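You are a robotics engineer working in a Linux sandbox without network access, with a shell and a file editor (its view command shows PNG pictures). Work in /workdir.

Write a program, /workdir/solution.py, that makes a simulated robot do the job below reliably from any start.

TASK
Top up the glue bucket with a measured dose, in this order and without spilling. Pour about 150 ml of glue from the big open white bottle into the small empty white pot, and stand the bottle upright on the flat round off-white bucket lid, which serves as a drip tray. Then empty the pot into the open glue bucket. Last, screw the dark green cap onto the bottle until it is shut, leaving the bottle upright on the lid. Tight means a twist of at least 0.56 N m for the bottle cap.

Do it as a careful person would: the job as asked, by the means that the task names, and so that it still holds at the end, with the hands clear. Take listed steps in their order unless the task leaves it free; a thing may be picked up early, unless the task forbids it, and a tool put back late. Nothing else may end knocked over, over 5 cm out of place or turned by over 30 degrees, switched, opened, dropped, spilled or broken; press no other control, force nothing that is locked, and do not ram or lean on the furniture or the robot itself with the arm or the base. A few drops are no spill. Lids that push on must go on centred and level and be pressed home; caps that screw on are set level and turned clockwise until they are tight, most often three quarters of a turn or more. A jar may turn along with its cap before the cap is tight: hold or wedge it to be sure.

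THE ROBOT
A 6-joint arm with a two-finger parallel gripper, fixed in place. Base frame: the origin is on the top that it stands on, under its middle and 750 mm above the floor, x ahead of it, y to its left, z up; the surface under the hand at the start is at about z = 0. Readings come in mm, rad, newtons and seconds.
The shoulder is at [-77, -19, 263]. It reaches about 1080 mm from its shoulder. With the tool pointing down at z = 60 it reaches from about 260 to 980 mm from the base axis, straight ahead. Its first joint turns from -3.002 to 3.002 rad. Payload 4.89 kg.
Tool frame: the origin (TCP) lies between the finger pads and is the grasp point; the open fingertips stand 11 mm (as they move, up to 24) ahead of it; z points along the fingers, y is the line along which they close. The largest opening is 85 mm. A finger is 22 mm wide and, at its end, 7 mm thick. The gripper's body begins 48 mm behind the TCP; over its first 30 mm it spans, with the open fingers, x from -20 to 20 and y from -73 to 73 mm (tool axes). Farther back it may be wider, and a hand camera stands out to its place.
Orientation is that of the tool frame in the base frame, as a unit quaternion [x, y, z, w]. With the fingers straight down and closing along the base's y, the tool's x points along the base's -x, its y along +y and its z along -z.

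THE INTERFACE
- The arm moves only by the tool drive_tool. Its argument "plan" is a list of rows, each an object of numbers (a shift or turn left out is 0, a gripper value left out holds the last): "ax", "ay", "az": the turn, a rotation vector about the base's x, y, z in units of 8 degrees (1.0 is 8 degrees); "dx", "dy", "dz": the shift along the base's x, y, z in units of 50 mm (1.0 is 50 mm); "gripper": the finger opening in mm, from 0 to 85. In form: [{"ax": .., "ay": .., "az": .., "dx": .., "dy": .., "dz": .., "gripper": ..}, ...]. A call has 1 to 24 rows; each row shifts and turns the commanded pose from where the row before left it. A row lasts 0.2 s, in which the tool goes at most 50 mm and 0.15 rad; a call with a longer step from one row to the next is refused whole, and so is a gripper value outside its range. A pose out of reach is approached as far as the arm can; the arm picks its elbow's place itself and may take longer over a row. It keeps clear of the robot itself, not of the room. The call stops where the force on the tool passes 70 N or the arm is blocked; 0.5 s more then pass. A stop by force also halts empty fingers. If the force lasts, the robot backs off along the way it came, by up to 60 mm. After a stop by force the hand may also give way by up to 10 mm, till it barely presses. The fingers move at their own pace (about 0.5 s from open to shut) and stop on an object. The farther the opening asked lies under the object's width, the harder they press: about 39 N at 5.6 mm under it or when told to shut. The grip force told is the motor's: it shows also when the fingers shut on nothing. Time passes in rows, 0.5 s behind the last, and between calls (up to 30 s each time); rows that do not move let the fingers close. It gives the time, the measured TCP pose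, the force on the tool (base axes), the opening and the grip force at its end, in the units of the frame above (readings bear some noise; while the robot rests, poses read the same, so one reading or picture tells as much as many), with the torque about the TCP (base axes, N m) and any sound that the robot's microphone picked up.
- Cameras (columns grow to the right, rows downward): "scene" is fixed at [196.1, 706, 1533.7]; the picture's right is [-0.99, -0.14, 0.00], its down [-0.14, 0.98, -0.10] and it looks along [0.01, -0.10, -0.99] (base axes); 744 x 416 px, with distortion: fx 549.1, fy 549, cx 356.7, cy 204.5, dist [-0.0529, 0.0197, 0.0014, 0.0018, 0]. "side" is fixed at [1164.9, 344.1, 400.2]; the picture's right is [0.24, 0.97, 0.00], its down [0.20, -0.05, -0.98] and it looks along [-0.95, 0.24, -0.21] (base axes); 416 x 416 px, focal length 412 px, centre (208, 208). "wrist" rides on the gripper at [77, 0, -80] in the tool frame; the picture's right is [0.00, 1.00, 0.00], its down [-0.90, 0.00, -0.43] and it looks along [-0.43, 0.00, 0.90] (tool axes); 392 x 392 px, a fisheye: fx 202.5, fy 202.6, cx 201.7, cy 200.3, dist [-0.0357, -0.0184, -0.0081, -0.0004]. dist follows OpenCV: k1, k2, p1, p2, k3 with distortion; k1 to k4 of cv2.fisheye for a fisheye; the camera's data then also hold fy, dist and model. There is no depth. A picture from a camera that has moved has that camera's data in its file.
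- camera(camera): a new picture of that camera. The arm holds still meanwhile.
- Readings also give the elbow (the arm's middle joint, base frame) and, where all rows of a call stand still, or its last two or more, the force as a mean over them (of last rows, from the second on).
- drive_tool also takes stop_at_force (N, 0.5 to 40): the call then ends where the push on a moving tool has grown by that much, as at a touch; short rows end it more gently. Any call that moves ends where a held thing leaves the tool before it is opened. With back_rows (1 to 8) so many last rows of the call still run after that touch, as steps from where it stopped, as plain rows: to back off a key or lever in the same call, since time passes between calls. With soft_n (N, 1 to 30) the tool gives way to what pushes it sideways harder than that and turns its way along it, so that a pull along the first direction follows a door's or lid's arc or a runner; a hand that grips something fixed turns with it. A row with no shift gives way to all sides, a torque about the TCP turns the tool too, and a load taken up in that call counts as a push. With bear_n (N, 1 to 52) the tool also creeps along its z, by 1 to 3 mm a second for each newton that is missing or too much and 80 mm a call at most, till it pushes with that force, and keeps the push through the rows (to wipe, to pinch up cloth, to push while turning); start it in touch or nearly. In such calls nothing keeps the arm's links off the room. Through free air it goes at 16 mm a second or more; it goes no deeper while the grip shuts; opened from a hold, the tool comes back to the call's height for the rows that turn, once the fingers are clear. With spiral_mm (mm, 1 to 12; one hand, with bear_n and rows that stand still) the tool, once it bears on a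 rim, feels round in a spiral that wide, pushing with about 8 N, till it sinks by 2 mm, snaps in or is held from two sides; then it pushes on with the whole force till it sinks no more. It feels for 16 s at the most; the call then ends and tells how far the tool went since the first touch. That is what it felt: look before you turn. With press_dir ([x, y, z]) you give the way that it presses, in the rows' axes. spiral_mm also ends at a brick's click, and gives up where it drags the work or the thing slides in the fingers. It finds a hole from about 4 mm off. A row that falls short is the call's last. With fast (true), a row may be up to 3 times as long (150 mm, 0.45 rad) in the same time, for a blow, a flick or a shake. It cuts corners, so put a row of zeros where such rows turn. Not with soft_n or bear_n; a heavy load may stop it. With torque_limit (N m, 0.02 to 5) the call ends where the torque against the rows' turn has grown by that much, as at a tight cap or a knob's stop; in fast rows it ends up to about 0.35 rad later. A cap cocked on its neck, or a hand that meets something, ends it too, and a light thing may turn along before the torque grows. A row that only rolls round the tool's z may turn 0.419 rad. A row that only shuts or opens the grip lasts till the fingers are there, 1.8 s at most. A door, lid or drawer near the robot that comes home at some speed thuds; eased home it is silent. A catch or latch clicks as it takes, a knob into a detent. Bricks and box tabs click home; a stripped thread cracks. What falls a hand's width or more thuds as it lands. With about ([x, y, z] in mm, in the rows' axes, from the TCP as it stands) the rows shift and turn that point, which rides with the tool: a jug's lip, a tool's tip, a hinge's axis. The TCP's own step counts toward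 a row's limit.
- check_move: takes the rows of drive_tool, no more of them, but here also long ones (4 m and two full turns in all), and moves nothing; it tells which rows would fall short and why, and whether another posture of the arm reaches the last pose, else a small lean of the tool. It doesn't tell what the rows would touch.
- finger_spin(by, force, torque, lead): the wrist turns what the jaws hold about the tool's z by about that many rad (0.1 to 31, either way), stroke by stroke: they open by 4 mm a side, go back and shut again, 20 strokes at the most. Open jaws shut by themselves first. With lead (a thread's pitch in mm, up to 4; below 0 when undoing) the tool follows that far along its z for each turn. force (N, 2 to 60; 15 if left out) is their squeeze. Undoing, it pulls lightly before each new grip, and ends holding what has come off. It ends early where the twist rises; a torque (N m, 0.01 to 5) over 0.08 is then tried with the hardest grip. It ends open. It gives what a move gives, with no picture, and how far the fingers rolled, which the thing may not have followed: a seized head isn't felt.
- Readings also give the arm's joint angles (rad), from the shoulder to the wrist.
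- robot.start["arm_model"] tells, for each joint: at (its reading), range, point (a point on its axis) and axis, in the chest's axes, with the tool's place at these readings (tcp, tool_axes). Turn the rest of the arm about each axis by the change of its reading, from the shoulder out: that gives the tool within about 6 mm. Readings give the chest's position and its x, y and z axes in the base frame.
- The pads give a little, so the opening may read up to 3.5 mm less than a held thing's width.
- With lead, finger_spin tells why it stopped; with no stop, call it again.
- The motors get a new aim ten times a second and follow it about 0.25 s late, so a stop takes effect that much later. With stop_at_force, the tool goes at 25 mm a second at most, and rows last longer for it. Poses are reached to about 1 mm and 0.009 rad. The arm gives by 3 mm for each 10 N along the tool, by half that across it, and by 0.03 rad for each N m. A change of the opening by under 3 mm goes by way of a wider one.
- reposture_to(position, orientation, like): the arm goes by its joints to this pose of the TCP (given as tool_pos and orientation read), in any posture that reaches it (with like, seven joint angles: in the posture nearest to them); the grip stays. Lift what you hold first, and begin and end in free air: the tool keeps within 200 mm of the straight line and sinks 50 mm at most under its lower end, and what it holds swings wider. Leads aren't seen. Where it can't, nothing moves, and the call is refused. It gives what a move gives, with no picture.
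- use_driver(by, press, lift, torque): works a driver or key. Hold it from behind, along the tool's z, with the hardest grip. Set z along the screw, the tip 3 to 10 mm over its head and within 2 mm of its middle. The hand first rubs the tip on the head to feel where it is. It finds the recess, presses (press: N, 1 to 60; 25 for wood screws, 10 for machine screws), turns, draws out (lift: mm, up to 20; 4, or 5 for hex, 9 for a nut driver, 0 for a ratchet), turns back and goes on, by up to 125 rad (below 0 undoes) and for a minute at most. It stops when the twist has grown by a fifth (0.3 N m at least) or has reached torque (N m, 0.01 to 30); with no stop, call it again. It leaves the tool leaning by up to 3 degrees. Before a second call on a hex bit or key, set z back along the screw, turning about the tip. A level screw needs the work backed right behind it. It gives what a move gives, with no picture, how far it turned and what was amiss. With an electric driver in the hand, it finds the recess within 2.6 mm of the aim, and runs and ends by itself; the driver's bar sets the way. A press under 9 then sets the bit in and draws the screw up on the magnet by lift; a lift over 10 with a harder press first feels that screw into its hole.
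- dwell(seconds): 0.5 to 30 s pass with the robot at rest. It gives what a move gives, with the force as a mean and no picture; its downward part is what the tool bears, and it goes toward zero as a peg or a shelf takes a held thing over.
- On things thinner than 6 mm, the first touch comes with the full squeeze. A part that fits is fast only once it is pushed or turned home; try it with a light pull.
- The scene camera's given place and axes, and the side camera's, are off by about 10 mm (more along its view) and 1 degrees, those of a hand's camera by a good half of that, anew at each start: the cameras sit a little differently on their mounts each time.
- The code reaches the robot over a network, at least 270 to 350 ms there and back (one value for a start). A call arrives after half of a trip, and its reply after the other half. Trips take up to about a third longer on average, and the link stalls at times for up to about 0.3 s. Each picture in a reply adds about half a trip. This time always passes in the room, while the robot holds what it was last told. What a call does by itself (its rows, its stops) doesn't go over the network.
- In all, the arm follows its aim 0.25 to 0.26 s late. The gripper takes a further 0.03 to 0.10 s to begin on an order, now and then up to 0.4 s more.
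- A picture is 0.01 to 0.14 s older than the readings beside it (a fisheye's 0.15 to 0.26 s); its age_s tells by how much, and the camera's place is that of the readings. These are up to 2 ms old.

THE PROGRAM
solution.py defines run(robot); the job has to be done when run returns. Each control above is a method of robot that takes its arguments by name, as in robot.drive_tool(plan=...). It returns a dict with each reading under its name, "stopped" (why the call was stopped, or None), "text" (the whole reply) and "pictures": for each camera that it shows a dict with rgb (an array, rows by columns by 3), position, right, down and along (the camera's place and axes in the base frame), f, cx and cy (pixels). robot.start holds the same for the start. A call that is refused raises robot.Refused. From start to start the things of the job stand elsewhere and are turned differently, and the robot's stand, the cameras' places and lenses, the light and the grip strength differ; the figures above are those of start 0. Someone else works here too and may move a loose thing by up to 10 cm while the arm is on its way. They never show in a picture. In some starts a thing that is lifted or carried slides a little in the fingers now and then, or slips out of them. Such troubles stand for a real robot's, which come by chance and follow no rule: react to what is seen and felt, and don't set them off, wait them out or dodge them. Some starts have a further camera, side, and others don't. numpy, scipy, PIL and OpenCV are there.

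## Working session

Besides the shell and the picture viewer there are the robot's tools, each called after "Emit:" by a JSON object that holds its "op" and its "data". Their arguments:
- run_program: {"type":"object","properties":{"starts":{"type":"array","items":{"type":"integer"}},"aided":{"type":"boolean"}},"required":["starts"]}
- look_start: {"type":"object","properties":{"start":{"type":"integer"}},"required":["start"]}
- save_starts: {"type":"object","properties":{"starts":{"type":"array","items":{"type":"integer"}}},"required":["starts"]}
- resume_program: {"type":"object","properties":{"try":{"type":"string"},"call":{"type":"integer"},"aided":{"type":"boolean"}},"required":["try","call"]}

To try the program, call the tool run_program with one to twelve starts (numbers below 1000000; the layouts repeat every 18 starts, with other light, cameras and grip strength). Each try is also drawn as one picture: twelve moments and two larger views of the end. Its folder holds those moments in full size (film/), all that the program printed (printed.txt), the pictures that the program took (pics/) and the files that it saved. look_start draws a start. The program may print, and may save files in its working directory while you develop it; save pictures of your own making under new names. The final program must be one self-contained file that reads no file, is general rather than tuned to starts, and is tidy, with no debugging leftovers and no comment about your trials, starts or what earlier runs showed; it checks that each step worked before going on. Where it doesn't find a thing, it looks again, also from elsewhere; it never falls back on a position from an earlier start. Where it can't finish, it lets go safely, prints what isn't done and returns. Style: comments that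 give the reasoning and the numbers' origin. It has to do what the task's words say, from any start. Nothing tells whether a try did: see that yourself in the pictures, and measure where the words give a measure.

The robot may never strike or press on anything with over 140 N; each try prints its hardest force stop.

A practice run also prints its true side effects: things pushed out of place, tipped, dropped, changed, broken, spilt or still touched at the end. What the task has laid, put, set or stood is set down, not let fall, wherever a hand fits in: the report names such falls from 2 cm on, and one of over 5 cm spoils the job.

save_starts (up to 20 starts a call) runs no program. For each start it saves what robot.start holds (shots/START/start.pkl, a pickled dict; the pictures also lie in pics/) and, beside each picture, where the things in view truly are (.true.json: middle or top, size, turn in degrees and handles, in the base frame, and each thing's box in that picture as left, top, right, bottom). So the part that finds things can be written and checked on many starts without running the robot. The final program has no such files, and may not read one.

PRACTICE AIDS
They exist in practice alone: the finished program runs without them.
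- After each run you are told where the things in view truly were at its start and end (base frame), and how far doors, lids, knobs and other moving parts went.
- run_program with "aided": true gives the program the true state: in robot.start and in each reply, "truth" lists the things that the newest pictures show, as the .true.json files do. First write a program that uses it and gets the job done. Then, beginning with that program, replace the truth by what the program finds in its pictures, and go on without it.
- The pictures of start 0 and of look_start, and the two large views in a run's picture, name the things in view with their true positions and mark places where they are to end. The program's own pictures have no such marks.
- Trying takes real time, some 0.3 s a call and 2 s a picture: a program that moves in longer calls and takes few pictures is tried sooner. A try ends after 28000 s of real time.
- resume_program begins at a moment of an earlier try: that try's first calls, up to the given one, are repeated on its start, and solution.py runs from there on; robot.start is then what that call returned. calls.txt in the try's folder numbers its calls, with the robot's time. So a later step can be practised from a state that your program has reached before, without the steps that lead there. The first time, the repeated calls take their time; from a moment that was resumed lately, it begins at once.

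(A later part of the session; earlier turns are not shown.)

```bash
cd /workdir/src; cat p5_plan.py
```

```text
# ---------------------------------------------------------------- planning

MARGIN = 6.0  # least gap round the arm's balls, which are generous themselves
STAND_OFF = 110.0  # from so far back the wrist camera has a grip's place in its middle
LIFT = 19.0  # things are carried this low, so that one that slips out stays upright
HEADINGS = rad(np.arange(0, 360, 10.0))


class Grip(NamedTuple):
    """How a thing is held by a hand that points toward some heading."""
    thing: Thing
    lean: float  # of the fingers toward the heading
    bank: float  # of the hand about the heading
    left: float  # TCP from the thing's axis
    over: float  # TCP from the thing's foot
    opening: float  # on the way in and out
    width: float  # read when it is held
    girth: float  # radius to keep free round the thing while it is carried

    def pose(self, foot, toward):
        return Pose(foot + self.left * heading(toward + np.pi / 2) + self.over * UP,
                    turn(self.bank * heading(toward)) @ leaning(toward, self.lean))

    def stance(self, pose):
        """The reverse: the held thing's foot and the heading."""
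        plain = self.pose(np.zeros(3), 0.0)
        turned = pose.R @ plain.R.T
        return pose.p - turned @ plain.p, bearing(turned[:, 0])

    def room(self, world, poses):
        return world.room(solve(poses), self.width, self.thing)

    def room_to_take(self, world, foot, toward):
        pose = self.pose(foot, toward)
        return world.room(solve(line(pose.backed(STAND_OFF + 20), pose, 20)), self.opening, self.thing)


# The bottle is wider than the gripper opens, so it is held by its 22 mm long
# neck. Leaning 60 degrees, the pads' lower edge just clears the shoulder.
NECK_GRIP = Grip(BOTTLE, rad(60), 0.0, 0.0, 232.5, 85, 38, 62)
# So is the pot. Its wall, which slopes by 0.1 rad, is pinched at one side, where
# the inner finger stays out of the glue as it runs to the lip.
WALL_GRIPS = [Grip(POT, rad(45), -0.1 * side, 49.5 * side, 82, 36, 7, 67) for side in (1, -1)]
# Shut on the cap, the fingertips stand 22 mm ahead of the TCP, 2 mm over the bench.
CAP_GRIP = Grip(CAP, 0.0, 0.0, 0.0, 24, 70, 43.6, 60)
# Close beside something tall, the hand has to lean away from it.
CAP_GRIPS = [CAP_GRIP] + [CAP_GRIP._replace(lean=rad(lean), over=26.5) for lean in (30, -30)]

# A kilogram of glue would twist the bottle's neck out of the fingers, so it is
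# tipped over the bucket's rim as a rest, with its foot 50 mm deep in the bucket.
REST = 87.0  # the rim's inner radius
FOOT_IN_BUCKET = 140.0
POUR_REACH = 293.0  # bucket to pot: the mouth ends 275 mm out, and the stream falls a little ahead
STEEPEST = 94.0  # degrees
POT_TILT = 110.0  # degrees; the pot's lower wall then slopes down by 26


def bottle_over(bucket, toward):
    """The foot of the bottle as it hangs in the bucket's mouth, 20 mm clear of the rim."""
    return bucket + (REST - BOTTLE.radius - 20) * heading(toward) + FOOT_IN_BUCKET * UP


def bottle_tipped(bucket, toward, degrees):
    ahead = heading(toward)
    upright = NECK_GRIP.pose(bottle_over(bucket, toward) + 20 * ahead, toward)
    rim = bucket + REST * ahead + BUCKET.height * UP
    return [upright.turned(np.cross(UP, ahead) * rad(d), rim) for d in degrees]


def pot_over(bucket, toward):
    """The pot's foot before it is tipped: its far lip is 10 mm past the
    bucket's middle, and it is 31 mm over the rim, in case it slides."""
    return bucket + (10 - POT.radius) * heading(toward) + (BUCKET.height + 31) * UP


def pot_tipped(grip, bucket, toward, degrees):
    """The pot turns about its far lip, which sinks as the pot's foot rises."""
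    foot = pot_over(bucket, toward)
    lip = foot + POT.radius * heading(toward) + POT.height * UP
    return [grip.pose(foot, toward).turned(np.cross(UP, heading(toward)) * rad(d), lip)
            .shifted(-POT.height * (1 - max(np.cos(rad(d)), 0.1)) * UP) for d in degrees]


def cap_turning(middle, toward, side):
    """The hand's poses as it turns the cap by a quarter about the line between the
    pads. It leans from 55 to -35 degrees, as its body and its camera allow. The
    cap sits by the fingertips' corner that is lowest when it lies flat: `side` is
    -1 where it begins flat, and 1 where it ends flat."""
    leans = [leaning(toward, lean) for lean in rad(np.linspace(55, -35, 13))]
    return [Pose(middle - R @ (6.5 * side, 0, 17.5), R) for R in leans]


def plan_travel(world, start, goal):
    """Postures for the empty hand from one posture to another. The arm is
    raised at either end, so that the hand crosses over all that someone might
    move meanwhile, and farther where the way isn't free."""
    def raised(q):
        by = np.array([0, 0.1, 0.2, 0.3, 0.4, 0.55, 0.75, 1.0])
        shoulder = np.minimum(by, max(q[1] + 0.2, 0))  # farther back than -0.2 rad is the post
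        options = q - np.outer(shoulder, [0, 1, -1, 0, 0, 0]) - np.outer(by, [0, 0, 1, 1, 0, 0])
        return list(enumerate(options[forward(options)[0][:, 2] > BOTTLE.height + 45]))

    need = min(MARGIN, world.room(start[None], 85) - 1)
    for (_, up), (_, down) in sorted(product(raised(start), raised(goal)), key=lambda pair: pair[0][0] + pair[1][0]):
        path = joint_path([start, up, down, goal])
        if world.room(path, 85) >= need:
            return path
    return None


def carrying_height(world, grip, girth, feet):
    """Over tall things, 12 mm more allow for a slide in the fingers."""
    ground = world.ground(girth, grip.thing)(feet)
    return ground + LIFT + 12 * (ground > 50)


def plan_route(world, grip, start, goal):
    """The cheapest way to carry a thing from one stance (foot, heading) to
    another: short, roomy, and round what is in the way rather than over it.
    A heading of None is free. Gives the cost, the feet and the headings."""
    (first, first_toward), (last, last_toward) = start, goal
    along = bearing(last - first)
    steps = max(round(level_gap(first, last) / 30), 1)
    side = 8  # nodes, 30 mm apart, beside the straight way and beyond its ends
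    lengthwise = np.concatenate([np.arange(-side, 0) * 30.0, np.linspace(0, level_gap(first, last), steps + 1),
                                 level_gap(first, last) + np.arange(1, side + 1) * 30.0])
    a, b, towards = np.meshgrid(lengthwise, np.arange(-side, side + 1) * 30.0,
                                HEADINGS + (last_toward or 0), indexing="ij")
    nodes, towards = np.arange(a.size).reshape(a.shape), towards.ravel()
    feet = first * FLAT + np.outer(a, heading(along)) + np.outer(b, heading(along + np.pi / 2))
    feet[:, 2] = carrying_height(world, grip, grip.girth + 10, feet)
    q = solve(grip.pose(feet, towards))
    rooms = world.rooms(q, grip.width, grip.thing)
    toll = feet[:, 2] / LIFT + (25 / np.maximum(rooms, MARGIN)) ** 2 + world.off_bench(feet) / 30
    toll[rooms <= MARGIN] = np.inf

    def ends(candidates, foot, toward):
        """Cost of beginning or ending with each heading."""
        if toward is not None:
            return np.where(abs(wrap(towards[candidates] - toward)) < rad(5.01), 1.0, np.inf)
        room = np.array([grip.room_to_take(world, foot, t) for t in towards[candidates]])
        return np.where(room > MARGIN, 6000 / np.maximum(room, MARGIN), np.inf)

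    firsts, lasts = nodes[side, side], nodes[side + steps, side]
    source = nodes.size
    edges = [(np.full(len(firsts), source), firsts, ends(firsts, first, first_toward))]
    for step in product((-1, 0, 1), repeat=3):
        if step > (0, 0, 0):  # each pair of neighbours once; only the headings wrap round
            one, other = nodes[1:-1, 1:-1].ravel(), np.roll(nodes, step, (0, 1, 2))[1:-1, 1:-1].ravel()
            swing = abs(q[one] - q[other]).max(1)
            cost = (np.hypot(level_gap(feet[one], feet[other]), 80 * swing)) * (toll[one] + toll[other]) / 2
            edges.append((one, other, np.where(swing < 0.8, cost, np.inf)))
    one, other, cost = (np.concatenate(part) for part in zip(*edges))
    use = np.isfinite(cost)
    graph = sparse.csr_matrix((cost[use], (one[use], other[use])), shape=(source + 1, source + 1))
    costs, before = dijkstra(graph, directed=False, indices=source, return_predecessors=True)
    costs = costs[lasts] + ends(lasts, last, last_toward)
    way = [lasts[costs.argmin()]]
    if np.isinf(costs.min()):
        return np.inf, None, None
    while before[way[0]] != source:
        way.insert(0, before[way[0]])
    return costs.min(), feet[way] * FLAT, np.unwrap(towards[way])


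def along_route(world, grip, start, feet, towards):
    """Poses from a stance along a route, with its corners rounded. The thing
    rises before a step and sinks after it."""
    track = np.column_stack([feet, towards])
    track[1:-1] = (track[:-2] + 2 * track[1:-1] + track[2:]) / 4
    track[0] = *(start[0] * FLAT), start[1]
    feet, towards = track[:, :3], track[:, 3]
    heights = carrying_height(world, grip, grip.girth, feet)
    poses = [grip.pose(*start)]
    for k in range(1, len(track)):
        level = max(heights[k - 1], heights[k]) * UP
        for pose in (grip.pose(feet[k - 1] + level, towards[k - 1]), grip.pose(feet[k] + level, towards[k])):
            if norm(pose.p - poses[-1].p) > 0.01 or norm(pose.R - poses[-1].R) > 0.001:
                poses += line(poses[-1], pose, 31, 0.1)
    return poses[1:]


def pour_room(world, toward):
    """How much room there is for pouring from the bucket's rim toward a heading."""
    bucket = world.places[BUCKET]
    under = bucket + np.linspace(0, POUR_REACH, 12)[:, None] * heading(toward)
    if (ndimage.map_coordinates(world.heights, world.cell_of(under), order=0) > FOOT_IN_BUCKET).any():
        return -1000
    above = NECK_GRIP.pose(bottle_over(bucket, toward) + 80 * UP, toward)
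    return NECK_GRIP.room(world, [above] + bottle_tipped(bucket, toward, np.linspace(0, STEEPEST, 24)))


def plan_pour(world):
    """The pot's place for the pour: on bare bench, where the arm has most room."""
    towards = rad(np.arange(0, 360, 3.0))
    spots = world.places[BUCKET] + POUR_REACH * heading(towards)
    tight, wide = (world.ground(POT.radius + gap, POT)(spots) for gap in (13, 35))
    near_lid = level_gap(spots, world.places[LID]) < LID.radius + POT.radius + 10
    options = []
    for k in np.flatnonzero((tight <= 10) & ~near_lid):  # 10 mm: flat wrappers, bearable but not liked
        room = pour_room(world, towards[k])
        if room >= MARGIN:
            options.append((min(room, 40) - 1.5 * tight[k] - 0.5 * min(wide[k], 16), k))
    if not options:
        raise Trouble("no free place for the pot beside the bucket")
    return spots[max(options)[1]]


def plan_emptying(world):
    """The roomiest few grips and stances for tipping the pot into the bucket."""
    bucket = world.places[BUCKET]
    clutter = world.ground(POT.radius + 20, POT)
    options = []
    for grip, toward in product(WALL_GRIPS, HEADINGS):
        foot = pot_over(bucket, toward)
        room = grip.room(world, pot_tipped(grip, bucket, toward, np.linspace(0, POT_TILT, 20)))
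        if room >= MARGIN and clutter(foot[None])[0] <= foot[2] - 20:
            options.append((room, grip, (foot, toward)))
    options.sort(key=lambda option: -option[0])
    return [option[1:] for option in options[:8] if option[0] >= min(0.6 * options[0][0], 25)]


def plan_turning(world):
    """The nearest place on bare bench where the cap can be turned over, and the
    heading for it. Where it lies already, less room will do."""
    here = world.places[CAP]
    spots = grid(here, 300, 30).reshape(-1, 3)
    spots = spots[(world.ground(85, CAP)(spots) == 0) & (world.off_bench(spots) == 0)]
    options = [(spot, 20) for spot in spots[level_gap(spots, here).argsort()]]
    if world.ground(60, CAP)(here[None])[0] == 0:
        options.insert(0, (here, MARGIN))
    for spot, need in options:
        room, toward = max((min(CAP_GRIP.room(world, cap_turning(spot + 10 * UP, toward, -1)),
                                CAP_GRIP.room_to_take(world, spot, toward)), toward) for toward in HEADINGS)
        if room > need:
            return spot, toward
    raise Trouble("no room to turn the cap over")
```

```bash
cd /workdir/src; cat p6_hand.py
```

```text
# ---------------------------------------------------- looking and handling

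class Worker:
    """Finding, taking, carrying and setting down."""

    def __init__(self, robot):
        self.arm = Arm(robot)
        self.world = World()
        self.first_scene = (robot.start["pictures"]["scene"], self.arm.q)
        self.held = None  # the Grip in use
        self.trail = []  # the poses through which the held thing has come

    def look(self, camera="wrist"):
        return self.world.view(self.arm.picture(camera))

    def travel(self, pose, opening=85):
        self.travel_to(solve([pose])[0], opening)

    def travel_to(self, q, opening=85):
        path = None if np.isnan(q).any() else plan_travel(self.world, self.arm.q, q)
        if path is None:
            raise Trouble("no free way for the hand")
        self.arm.aim = self.arm.pose
        self.arm.follow(poses_of(path), opening)

    def glide(self, pose):
        """A short move, with or without a thing, that may roll the hand far."""
        q = solve([self.arm.aim, pose])
        path = None if np.isnan(q).any() else joint_path(q)
        if path is None or self.world.room(path, self.arm.width, CAP) < 0:
            raise Trouble("no room to turn the hand")
        (self.carry if self.held else self.arm.follow)(poses_of(path))

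    def survey(self):
        """Find the five things, calibrate the cameras and map the clutter."""
        scene = self.world.view(self.first_scene[0])
        hint = search([scene], LID, SHOULDER * FLAT, 1100, 3.5)[0]
        # From 540 mm up, four quarter turns of the hand show all within 500 mm.
        for swing in (0, 0.5, -0.5, 1.1, -1.1):
            toward = np.clip(wrap(bearing(hint - SHOULDER) + swing), -1.4, 2.9)
            spot = SHOULDER * FLAT + 600 * heading(toward)
            q = solve([Pose(spot + 540 * UP, leaning(toward))])[0]
            shots = []
            for q[5] in np.array([-3, -1, 1, 3]) * np.pi / 4 * (1 if self.arm.q[5] < 0 else -1):
                self.travel_to(q)
                shots.append((self.look(), self.arm.q))
            sightings = self.find_all([view for view, _ in shots], scene, spot)
            if sightings:
                break
        else:
            raise Trouble("the things of the job are not all to be seen")
        shots += [(scene, self.first_scene[1]), (self.look("scene"), self.arm.q)]
        # Two more views from over the bucket show the room round it.
        for pose in self.over(BUCKET, 290):
            self.travel(pose)
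            shots.append((self.look(), self.arm.q))
            sightings += self.sightings([shots[-1][0]], THINGS)
        self.world.calibrate(sightings)
        for view, q in shots:
            self.world.carve(self.world.view(view.picture), q)
        self.world.settle()

    def find_all(self, views, scene, spot):
        """Each thing found improves the calibration, which sharpens the search
        for the next. Gives the sightings, or None if a thing is missing."""
        world = self.world
        world.places.clear()
        sightings = []
        for thing in THINGS:
            if sightings:
                world.places[thing], _ = search(views, thing, spot, 560, 3.5, world.others(thing))
            else:  # the views don't agree well enough yet to be laid over each other
                world.places[thing] = np.median([search([v], thing, spot, 450, 4)[0] for v in views], 0)
            seen = self.sightings(views + [scene], [thing])
            if len(seen) < 2:
                print("Looking for the %s from elsewhere." % thing.name)
                world.places.clear()
                return None
            sightings += seen
            world.calibrate(sightings)
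            for view in views:
                view.correct(world.mounts[1])
        return sightings

    def sightings(self, views, things):
        found = []
        for view, thing in product(views, things):
            place, score = search([view], thing, self.world.places[thing], 25 if view.fisheye else 50, 2.5)
            fit = best_fit(view, thing, place)
            if score > 0.35 and fit.share > 0.6:
                found.append((view, thing, view.local(fit.place + thing.rings[0][0] * UP)))
        return found

    def over(self, thing, height):
        """Two poses over a thing, with the camera on opposite sides of it."""
        out = (self.world.places[thing] - SHOULDER) * FLAT
        z = self.world.places[thing][2] + thing.height + height
        # Any nearer, the elbow meets the post; any farther, it is stretched.
        radius = np.clip(norm(out), 430, np.interp(z, [90, 240, 330, 400, 550], [905, 880, 850, 815, 700]))
        place = SHOULDER * FLAT + radius * out / norm(out) + z * UP
        towards = bearing(out) + np.array([1, -1]) * np.pi / 2
        poses = [Pose(place - 35 * heading(toward), leaning(toward)) for toward in towards]
        return sorted(poses, key=lambda pose: abs(solve([pose])[0, 5] - self.arm.q[5]))

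    def spot(self, thing, view, reach=130, share=0.45):
        """Where a view shows at least a share of a thing's outline near its last place, or None."""
        place, score = search([view], thing, self.world.places[thing], reach, 2.5, self.world.others(thing))
        fit = best_fit(view, thing, place)
        return fit.place if score > 0.3 and fit.share > share else None

    def seek(self, thing):
        """Find a thing that isn't to be seen from where the hand is."""
        print("Looking for the %s from elsewhere." % thing.name)
        for height, reach in ((200, 150), (290, 300), (400, 450)):
            for pose in self.over(thing, height):
                try:
                    self.travel(pose)
                except Trouble:
                    continue
                for camera in ("wrist", "scene"):
                    place = self.spot(thing, self.look(camera), reach, 0.6)
                    if place is not None:
                        return place
        raise Trouble("the %s isn't to be seen standing anywhere near" % thing.name)

    def locate(self, thing):
        """Look where a thing stands now."""
        place = self.spot(thing, self.look())
        self.world.put(thing, self.seek(thing) if place is None else place)
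        return self.world.places[thing]

    def measure(self, thing):
        """Place a thing that the hand is over to a millimetre: what is left of
        the camera's error cancels between views from opposite sides."""
        places = []
        for pose in self.over(thing, 55):
            self.glide(pose)
            places.append(self.spot(thing, self.look(), share=0.6))
            if places[-1] is None:
                raise Trouble("the %s isn't to be seen under the hand" % thing.name)
        self.world.places[thing] = np.mean(places, 0)
        return self.world.places[thing]

    def review(self, things):
        """Check on things from where the hand is. One that is hidden counts as
        unmoved; one that has been moved calls for a new plan."""
        views = [self.look(), self.look("scene")]
        moved = []
        for thing in things:
            places = [place for view in views if (place := self.spot(thing, view, share=0.65)) is not None]
            if places and level_gap(np.array(places), self.world.places[thing]).min() > 9:
                self.world.put(thing, places[0])
                moved.append(thing.name)
        return moved

    def expect(self, things):
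        moved = self.review(things)
        if moved:
            raise Trouble("the %s has been moved" % " and the ".join(moved))

    def take(self, options):
        """Grasp a thing for the cheapest of the options (grip, goal stance).
        Gives that goal and the poses that lead to it."""
        world, thing = self.world, options[0][0].thing
        foot = world.places[thing]
        plans = [(*plan_route(world, grip, (foot, None), goal), grip, goal) for grip, goal in options]
        for _, feet, towards, grip, goal in sorted(plans, key=lambda plan: plan[0]):
            if feet is not None and grip.room(world, along_route(world, grip, (foot, towards[0]), feet, towards)) > 2:
                self.approach(grip, towards[0])
                self.grasp(grip, towards[0])
                return goal, along_route(world, grip, self.stance(), feet, towards)
        raise Trouble("no way to take and carry the %s" % thing.name)

    def approach(self, grip, toward):
        """Bring the open fingers near a thing, looking twice on the way."""
        world, thing = self.world, grip.thing
        foot = world.places[thing]
        stand_off = grip.pose(foot, toward).backed(STAND_OFF)
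        self.travel(stand_off, grip.opening)
        self.expect([other for other, _ in world.others(thing)])
        for _ in range(2):
            place = self.spot(thing, self.look())
            if place is None or level_gap(place, foot) > 15:
                self.arm.go(stand_off)
                world.put(thing, self.seek(thing) if place is None else place)
                raise Trouble("the %s isn't where it was" % thing.name)
            world.put(thing, place)
            self.arm.settle(grip.pose(place, toward).backed(55))

    def grasp(self, grip, toward):
        arm, name = self.arm, grip.thing.name
        pose = grip.pose(self.world.places[grip.thing], toward)
        self.held, self.trail = grip, []
        if arm.touch(pose, 6, 15):
            if grip.thing is not CAP or norm(arm.pose.p - pose.p) > 9:
                raise Trouble("the fingers met something on their way to the %s" % name)
            pose = arm.pose.backed(3)  # a fingertip is on something flat beside the cap
        arm.settle(pose)
        arm.grip(0)
        if not self.holding():
            raise Trouble("the fingers have not got the %s" % name)
        self.trail = [pose]

    def holding(self):
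        return self.held is not None and abs(self.arm.width - self.held.width) < 4

    def stance(self):
        return self.held.stance(self.arm.aim)

    def carry(self, poses):
        """Move the held thing through poses, and note how far it came."""
        try:
            self.arm.follow(poses)
        finally:
            if poses:
                gaps = [norm(pose.p - self.arm.aim.p) + 100 * norm(pose.R - self.arm.aim.R) for pose in poses]
                self.trail += poses[:np.argmin(gaps) + 1]
        if not self.holding():
            raise Trouble("the %s has slipped" % self.held.thing.name)

    def back_out(self, whole=False):
        """Take the held thing back along its trail till it is low over even
        ground, or the whole way."""
        poses = []
        while len(self.trail) > 1:
            poses += line(poses[-1] if poses else self.arm.aim, self.trail.pop(), 31, 0.1)
            if not whole and self.can_stand(poses[-1]):
                self.trail.append(poses[-1])
                break
        self.arm.follow(poses)

    def can_stand(self, pose):
        foot = self.held.stance(pose)[0]
        return foot[2] < LIFT + 11 and self.world.even(self.held.thing, foot)

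    def check_slide(self):
        """Feel for the ground under the held thing. A heavy one creeps down in
        the fingers by 4 mm and bends the arm by 2; more is a slide."""
        carried, (foot, toward) = self.arm.aim, self.stance()
        if self.arm.touch(self.held.pose(self.world.under(foot) + 9 * UP, toward), 4, 3):
            raise Trouble("the %s has slid down in the fingers" % self.held.thing.name)
        self.arm.go(carried)

    def set_down(self):
        """Lower the held thing till it stands, and let go of it."""
        arm = self.arm
        foot, _ = self.stance()
        if not arm.touch(arm.aim.shifted(-(foot[2] + 8) * UP), 4, 3):
            raise Trouble("the %s met no ground" % self.held.thing.name)
        arm.go(arm.aim.shifted(-1.5 * UP))  # the rest of its weight, at 0.3 mm for each N
        self.release()

    def release(self):
        arm, grip = self.arm, self.held
        self.world.put(grip.thing, self.stance()[0])
        self.held = None
        if arm.width < 2:  # what has slipped out may stand right beside the fingers
            arm.attempt(line(arm.aim, arm.aim.shifted(40 * UP), 20))
        arm.grip(grip.opening)
        arm.attempt(line(arm.aim, arm.aim.backed(STAND_OFF), 25))
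        self.locate(grip.thing)

    def let_go(self):
        """After trouble: set down what is held, if need be where it was taken
        from, and draw the hand back."""
        for whole in (False, True, True):
            try:
                if self.held and self.trail and self.arm.width > self.held.width / 2:
                    self.back_out(whole)
                    self.set_down()
                elif self.held:
                    self.release()
            except Trouble as trouble:
                print("Trouble in letting go: %s." % trouble)
```

```bash
cd /workdir/src; cat p7_job.py; cat xd.py xe.py ed.py
```

```text
# --------------------------------------------------------------------- job

DOSE = 150.0  # ml
ENOUGH = 139.0  # a tip is sure only to 7 ml, so a smaller one would bring the dose no nearer
NEWTONS_PER_ML = 0.01354  # sodium silicate glue, by the label: 1.38 g/ml
# A brisk tip, held for 1.8 s, lets out 0.52 of the glue that stands over the
# mouth's lower edge. That is 43 ml for each degree beyond the brink.
BRINK = 84.9  # degrees, for the bottle as it is filled
ML_PER_DEGREE = 43.0
SHARE_PER_TIP = 0.52
EMPTY_POT = 0.3  # N

CAP_SHUT = 13.0  # mm that the cap sinks over the mouth: 10 till its thread takes, then 3 in 260 degrees
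TIGHT = 0.56  # N m
# There is no second hand to hold the bottle, so it is wedged against the lid:
# its foot bears 0.0085 N m for each N on it. Its own 9 N and a push just under
# the robot's stop at 70 N make that 0.64 N m.
WEDGE = 66.0
TIP_OPENING, TIP_REACH = 24.0, 23.5  # the fingertips then stand near the cap's edge, so far ahead of the TCP


class Job(Worker):
    """The steps of the job. Each can be begun again after trouble."""

    def __init__(self, robot):
        super().__init__(robot)
        self.full_weight = None
        self.poured = 0.0
        self.brink = BRINK
        self.emptied = False
        self.cap_tried = False
        self.cap_shut = False

    def weigh(self, seconds):
        """The force reading's grain of 0.5 N averages out to 0.05 N in 12 s."""
        self.arm.rest(seconds)
        return -self.arm.force[2]

    def pour_heading(self):
        """The heading from the bucket to the pot, if the pot stands right for the pour."""
        reach = self.world.places[POT] - self.world.places[BUCKET]
        if abs(norm(reach) - POUR_REACH) < 14 and pour_room(self.world, bearing(reach)) > MARGIN - 3:
            return bearing(reach)
        return None

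    def fetch_pot(self):
        if self.pour_heading() is None:
            spot = plan_pour(self.world)
            self.carry(self.take([(grip, (spot, None)) for grip in WALL_GRIPS])[1])
            self.set_down()

    def fill_pot(self):
        if self.poured > ENOUGH:
            return
        self.fetch_pot()
        toward, bucket = self.pour_heading(), self.world.places[BUCKET]
        if toward is None:
            raise Trouble("the pot doesn't stand where the stream will fall")
        (foot, _), poses = self.take([(NECK_GRIP, (bottle_over(bucket, toward), toward))])
        low = 1 + max([k for k, pose in enumerate(poses) if self.can_stand(pose)], default=0)
        self.carry(poses[:low])
        self.check_slide()
        self.expect([BUCKET, POT])
        self.carry(poses[low:])
        hanging = NECK_GRIP.pose(foot, toward)
        if self.arm.touch(hanging, 6, 15):
            raise Trouble("the bottle met the bucket")
        self.arm.settle(hanging)
        self.dose(bucket, toward, hanging)

    def dose(self, bucket, toward, hanging):
        """Pour in short tips, and weigh the hanging bottle between them."""
        if self.full_weight is None:
            self.full_weight = self.weigh(16)
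        for _ in range(8):
            self.check_aim(bucket + POUR_REACH * heading(toward))
            wanted = min(DOSE - self.poured, 100)
            peak = min(self.brink + (self.poured + wanted / SHARE_PER_TIP) / ML_PER_DEGREE, STEEPEST)
            self.tip_bottle(bucket, toward, peak)
            self.arm.go(hanging, 7)
            self.arm.rest(1)
            before, self.poured = self.poured, (self.full_weight - self.weigh(12)) / NEWTONS_PER_ML
            if self.poured > ENOUGH:
                print("Poured %.0f ml." % self.poured)
                return
            if self.poured - before > 10:
                self.brink = peak - (before + (self.poured - before) / SHARE_PER_TIP) / ML_PER_DEGREE
            else:
                self.brink += 0.7
        raise Trouble("only %.0f ml have come out" % self.poured)

    def check_aim(self, target):
        """No tip without the bottle in hand and the pot in sight under the stream."""
        place = self.spot(POT, self.look())
        if place is None:
            place = self.spot(POT, self.look("scene"), share=0.6)
        if place is not None:
            self.world.put(POT, place)
        if place is None or level_gap(place, target) > 20:
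            raise Trouble("the pot isn't where the stream will fall")
        if not self.holding():
            raise Trouble("the bottle has slipped")

    def tip_bottle(self, bucket, toward, peak):
        """Up to the peak, hold and back out of the flow in one call, so that the
        network's delays don't change the dose."""
        arm = self.arm
        arm.go(bottle_tipped(bucket, toward, [0])[0], 7)
        try:
            arm.follow(bottle_tipped(bucket, toward, np.linspace(0, 45, 13)[1:]))
            arm.follow(bottle_tipped(bucket, toward, [*np.linspace(45, peak, 13)[1:], *[peak] * 9,
                                                      *(peak - 3.7 * np.arange(1, 4))]))
        finally:
            if arm.width > NECK_GRIP.width / 2:
                tilt = np.degrees(norm(turn_between(leaning(toward, NECK_GRIP.lean), arm.aim.R)))
                arm.follow(bottle_tipped(bucket, toward, np.linspace(tilt, 0, int(tilt / 3.7) + 2)[1:]))

    def on_lid(self):
        return level_gap(self.world.places[BOTTLE], self.world.places[LID]) < 40

    def place_on_lid(self):
        """The lid's middle, or a little nearer if the hand can't reach over that."""
        out = self.world.places[LID] - SHOULDER * FLAT
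        return self.world.places[LID] - np.clip(norm(out) - 855, 0, 28) * out / norm(out) + LID.height * UP

    def stand_bottle(self):
        if self.held:
            self.back_out()
            self.check_slide()
        elif self.on_lid():
            return
        else:
            self.carry(self.take([(NECK_GRIP, (self.place_on_lid(), None))])[1])
        for _ in range(3):
            self.review([LID])
            if level_gap(self.stance()[0], self.place_on_lid()) < 5:
                break
            _, feet, towards = plan_route(self.world, NECK_GRIP, self.stance(), (self.place_on_lid(), None))
            if feet is None:
                raise Trouble("no way to the lid with this grip")
            self.carry(along_route(self.world, NECK_GRIP, self.stance(), feet, towards))
        self.set_down()
        self.review([LID])
        if not self.on_lid():
            raise Trouble("the bottle doesn't stand in the lid's middle")

    def empty_pot(self):
        if self.emptied:
            return
        bucket = self.world.places[BUCKET]
        options = plan_emptying(self.world)
        if not options:
            raise Trouble("no room to tip the pot over the bucket")
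        (foot, toward), poses = self.take(options)
        grip = self.held
        self.carry(poses[:1])
        self.expect([BUCKET])
        self.carry(poses[1:])
        self.arm.settle(grip.pose(foot, toward))
        self.carry(pot_tipped(grip, bucket, toward, np.linspace(0, POT_TILT, 25)[1:]))
        for _ in range(8):
            if self.weigh(5) < EMPTY_POT + 0.15:
                break
        else:
            raise Trouble("the pot doesn't run empty")
        self.arm.rest(5)  # the last drops
        self.emptied = True
        self.back_out(whole=True)
        self.set_down()

    def close_bottle(self):
        if self.world.places[CAP][2] < BOTTLE.height / 2:
            self.stand_bottle()
            if self.cap_tried:
                self.right_cap()
            self.cap_tried = True
            self.put_cap_on()
            self.screw_cap()
        elif not self.cap_shut:
            self.take_cap_again()
            self.screw_cap()
        self.tighten_cap()

    def right_cap(self):
        """A cap that has fallen may lie in a tight place, or either way up. Its
        hollow is felt more surely than it is seen."""
        arm = self.arm
        self.locate(CAP)
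        for _ in range(5):
            spot, toward = plan_turning(self.world)
            if level_gap(spot, self.world.places[CAP]) > 0:
                self.carry(self.take([(grip, (spot, None)) for grip in CAP_GRIPS])[1])
                self.set_down()
                continue
            self.approach(CAP_GRIP, toward)
            foot, above = self.world.places[CAP], arm.aim
            arm.grip(0)
            top_up = arm.touch(CAP_GRIP.pose(foot + CAP.height / 2 * UP, toward), 3, 3)
            arm.go(above)
            arm.grip(CAP_GRIP.opening)
            if top_up:
                return
            print("Turning the cap over.")
            self.turn_cap(foot, toward)
        raise Trouble("the cap doesn't come to lie top up")

    def turn_cap(self, foot, toward):
        """Two quarter turns. Between them the cap stands on its edge, and the
        barely opened fingers keep it from rolling away."""
        arm = self.arm
        flat, on_edge, clear = (foot + z * UP for z in (CAP.height / 2, CAP.radius, 30))
        try:
            arm.go(cap_turning(flat, toward, -1)[0].backed(40))
            for side, start, end in ((-1, flat, on_edge), (1, on_edge, flat)):
                arm.settle(cap_turning(start, toward, side)[0])
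                arm.grip(0)
                arm.follow(cap_turning(clear, toward, side))
                arm.touch(cap_turning(end, toward, side)[-1].shifted(-3 * UP), 3, 2)
                arm.grip(52)
                if side < 0:
                    arm.follow(cap_turning(on_edge, toward, 1)[::-1])
        finally:
            arm.grip(CAP_GRIP.opening)
            arm.attempt(line(arm.aim, arm.aim.backed(50)))
            arm.go(CAP_GRIP.pose(foot, toward).backed(STAND_OFF))
        self.locate(CAP)

    def put_cap_on(self):
        """The mouth is measured first, so that the cap's way is short."""
        arm = self.arm
        hover = min(self.over(BOTTLE, 55), key=lambda pose: solve([pose])[0, 5])
        self.travel(self.over(BOTTLE, 55)[0], CAP_GRIP.opening)
        self.measure(BOTTLE)
        self.carry(self.take([(CAP_GRIP, CAP_GRIP.stance(hover))])[1])
        place = self.spot(BOTTLE, self.look(), share=0.6)
        if place is None or level_gap(place, self.world.places[BOTTLE]) > 4:
            self.measure(BOTTLE)
        if not self.on_lid():
            raise Trouble("the bottle has been moved off the lid")
        pose = CAP_GRIP.pose(self.world.places[BOTTLE] + BOTTLE.height * UP, self.stance()[1])
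        self.carry(line(arm.aim, pose.shifted(20 * UP), 20))
        arm.settle(pose.shifted(12 * UP))
        if not arm.touch(pose.shifted(-(CAP_SHUT + 12) * UP), 3, 2):
            raise Trouble("the cap met no neck")

    def take_cap_again(self):
        arm = self.arm
        self.travel(self.over(CAP, 55)[0], CAP_GRIP.opening)
        if self.spot(CAP, self.look()) is None:
            self.world.put(CAP, self.world.places[CAP])
            raise Trouble("the cap isn't on the bottle")
        pose = CAP_GRIP.pose(self.measure(CAP), CAP_GRIP.stance(arm.aim)[1])
        arm.go(pose.shifted(40 * UP))
        self.held, self.trail = CAP_GRIP, []
        arm.settle(pose)
        arm.grip(0)

    def screw_cap(self):
        """Turn till the bottle turns along, which it does only with a shut cap."""
        arm = self.arm
        self.trail = []  # from here on, the cap stays on the neck
        shut = self.stance()[0] * FLAT + (self.world.places[BOTTLE][2] + BOTTLE.height - CAP_SHUT) * UP
        try:
            for k in range(16):
                if arm.q[5] > 2.2:  # the wrist's range ends at 3
                    arm.grip(CAP_GRIP.opening)
                    fresh = Pose(shut + (CAP_GRIP.over + 1) * UP, arm.aim.R)
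                    arm.follow([fresh.rolled(-0.4 * row) for row in range(12)])
                    arm.grip(0)
                if not self.holding():
                    raise Trouble("the cap has slipped")
                # A light push lets a cap that sits on the rim find the neck.
                arm.follow([arm.aim.rolled(0.26 * row) for row in (1, 2, 3)], bear_n=8 if k < 2 else 20)
                if k > 2 and arm.torque[2] > 0.19:
                    self.cap_shut = True
                    return
            raise Trouble("the cap doesn't shut")
        finally:
            self.world.places[CAP], self.held = shut, None
            arm.grip(CAP_GRIP.opening)
            arm.go(arm.aim.backed(50), 25)

    def tighten_cap(self):
        """The cap would slide through the fingers under the wedging push, so the
        fingertips push and turn on its top."""
        arm = self.arm
        pose = Pose(self.measure(CAP) + (CAP.height + TIP_REACH) * UP, arm.aim.R)
        arm.grip(TIP_OPENING)
        try:
            arm.settle(pose.shifted(14 * UP))
            if not arm.touch(pose.shifted(-6 * UP), 3, 2):
                raise Trouble("the fingertips met no cap")
            if arm.pose.p[2] > pose.p[2] + 2.5:
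                self.cap_shut = False
                raise Trouble("the cap stands too high")
            twists = []
            while len(twists) < 12 and (len(twists) < 4 or np.mean(twists[-2:]) > np.mean(twists[-4:-2]) + 0.02):
                for _ in range(8):
                    self.push(WEDGE)
                    if arm.force[2] > WEDGE - 3:
                        break
                arm.follow(line(arm.aim, arm.aim.rolled(0.09), angle=0.03) + [arm.aim.rolled(0.09)] * 2)
                twists.append(arm.torque[2])
        finally:
            arm.attempt(line(arm.aim, Pose(pose.p + 10 * UP, arm.aim.R), 5))
            arm.go(Pose(pose.p + 40 * UP, arm.aim.R), 20)
        twist = np.convolve(twists, [0.5, 0.5]).max()
        if twist < TIGHT + 0.02:
            raise Trouble("the cap took only %.2f N m" % twist)
        print("Tightened the cap with %.2f N m." % twist)

    def push(self, force):
        """Bend the arm nearer to a straight push down. A side force would tilt
        the bottle's foot and loosen its hold."""
        arm = self.arm
        aim = arm.aim.shifted(np.clip((arm.force - force * UP) * GIVE, -6, 6))
        arm.follow(line(arm.aim, aim, 3) + [aim] * 3)


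def run(robot):
    job = Job(robot)
    steps = [("find the things", job.survey),
             ("pour 150 ml into the pot", job.fill_pot),
             ("stand the bottle on the lid", job.stand_bottle),
             ("empty the pot into the bucket", job.empty_pot),
             ("screw the cap on tight", job.close_bottle)]
    for number, (what, step) in enumerate(steps):
        for _ in range(7):
            try:
                step()
                break
            except Trouble as trouble:
                print("Trouble while trying to %s: %s." % (what, trouble))
                job.let_go()
        else:
            print("Not done: %s." % "; ".join(what for what, _ in steps[number:]))
            return
    job.arm.attempt(line(job.arm.aim, job.arm.aim.backed(60)), 85)
    print("Done.")
# debugging overlay
import sys as _sys
_T = {'t': 0.0, 'truth': {}}
_NM = {'glue bucket': 'bucket', 'bucket lid': 'lid', 'glue pot': 'pot', 'glue refill bottle': 'bottle'}
def _caller():
    f = _sys._getframe(2); out = []
    while f and len(out) < 3:
        if f.f_code.co_name not in ('follow', 'attempt', '<listcomp>', 'run', '<module>', 'w'): out.append(f.f_code.co_name)
        if f.f_code.co_name == 'run': break
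        f = f.f_back
    return '<'.join(out)
def _note(r):
    _T['t'] = r.get('time', _T['t'])
    if r.get('truth') and r.get('pictures'):
        _T['truth'] = {_NM.get(x['name'], 'cap' if x['name'].endswith('cap') else x['name'][:10]): x for x in r['truth']}
def _tr(n):
    x = _T['truth'].get(n)
    return '' if x is None else 'T%s y%s t%s' % (x['centre'], x.get('yaw'), x.get('tilt'))
_read = Arm.read
def read(self, r): _note(r); _read(self, r)
Arm.read = read
def picture(self, camera):
    r = self.robot.camera(camera=camera); _note(r); return r['pictures'][camera]
Arm.picture = picture
_att = Arm.attempt
def attempt(self, poses, opening=None, **o):
    s = _att(self, poses, opening, **o)
    log('%.0f' % _T['t'], _caller(), len(poses), o or '', 'p', self.pose.p.round(1), 'F', self.force.round(1), 'T', self.torque, 'w', self.width, 'q6 %.2f' % self.q[5], ('STOP ' + s[:90]) if s else '')
    return s
Arm.attempt = attempt
_rest = Arm.rest
def rest(self, t):
    _rest(self, t); log('%.0f' % _T['t'], 'rest', t, self.force, self.torque, self.width)
Arm.rest = rest
_fit = best_fit
def best_fit(view, thing, place):
    _T['fit'] = _fit(view, thing, place); return _T['fit']
_spot = Worker.spot
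def spot(self, thing, view, *a, **k):
    p = _spot(self, thing, view, *a, **k); f = _T['fit']
    if f.share > 0.3: log('     spot', thing.name, 'fish' if view.fisheye else 'scene', f.place.round(1), 'd', (f.place - self.world.places[thing])[:2].round(1), 'sh %.2f r %.1f' % (f.share, f.radius), 'ok' if p is not None else 'no', _tr(thing.name))
    return p
Worker.spot = spot
_tip = Job.tip_bottle
def tip_bottle(self, bucket, toward, peak):
    log('TIP peak %.2f brink %.2f poured %.1f' % (peak, self.brink, self.poured)); _tip(self, bucket, toward, peak)
Job.tip_bottle = tip_bottle
_lg = Worker.let_go
def let_go(self):
    self.look(); log('   truth', {n: _tr(n) for n in _T['truth'] if n in ('pot', 'bottle', 'cap', 'lid', 'bucket')}); self.look('scene'); log('   truth', {n: _tr(n) for n in _T['truth'] if n in ('pot', 'bottle', 'cap', 'lid', 'bucket')}); _lg(self)
Worker.let_go = let_go
def run(robot):
    job = Job(robot)
    def flip():
        spot, toward = plan_turning(job.world); log('turning', spot, toward)
        job.approach(CAP_GRIP, toward); job.turn_cap(job.world.places[CAP], toward); job.cap_tried = True
    for step in (job.survey, job.stand_bottle, flip, job.close_bottle):
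        for _ in range(6):
            try:
                step(); break
            except Trouble as trouble:
                print("Trouble: %s." % trouble); job.let_go()
        else:
            return
    job.arm.attempt(line(job.arm.aim, job.arm.aim.backed(60)), 85); job.look()
_g = Arm.grip
def grip(self, o):
    _g(self, o)
    if _sys._getframe(1).f_code.co_name == 'turn_cap':
        self.picture('wrist'); log('    cap', _tr('cap'))
Arm.grip = grip
def sub(f,a,b):
    s=open(f).read(); assert s.count(a)==1,(f,a,s.count(a))
    open(f,'w').write(s.replace(a,b))
def between(f,a,b,new):
    s=open(f).read(); assert s.count(a)==1,(f,a,s.count(a)); i=s.index(a); j=s.index(b,i) if b else len(s)
    open(f,'w').write(s[:i]+new+s[j:])
```

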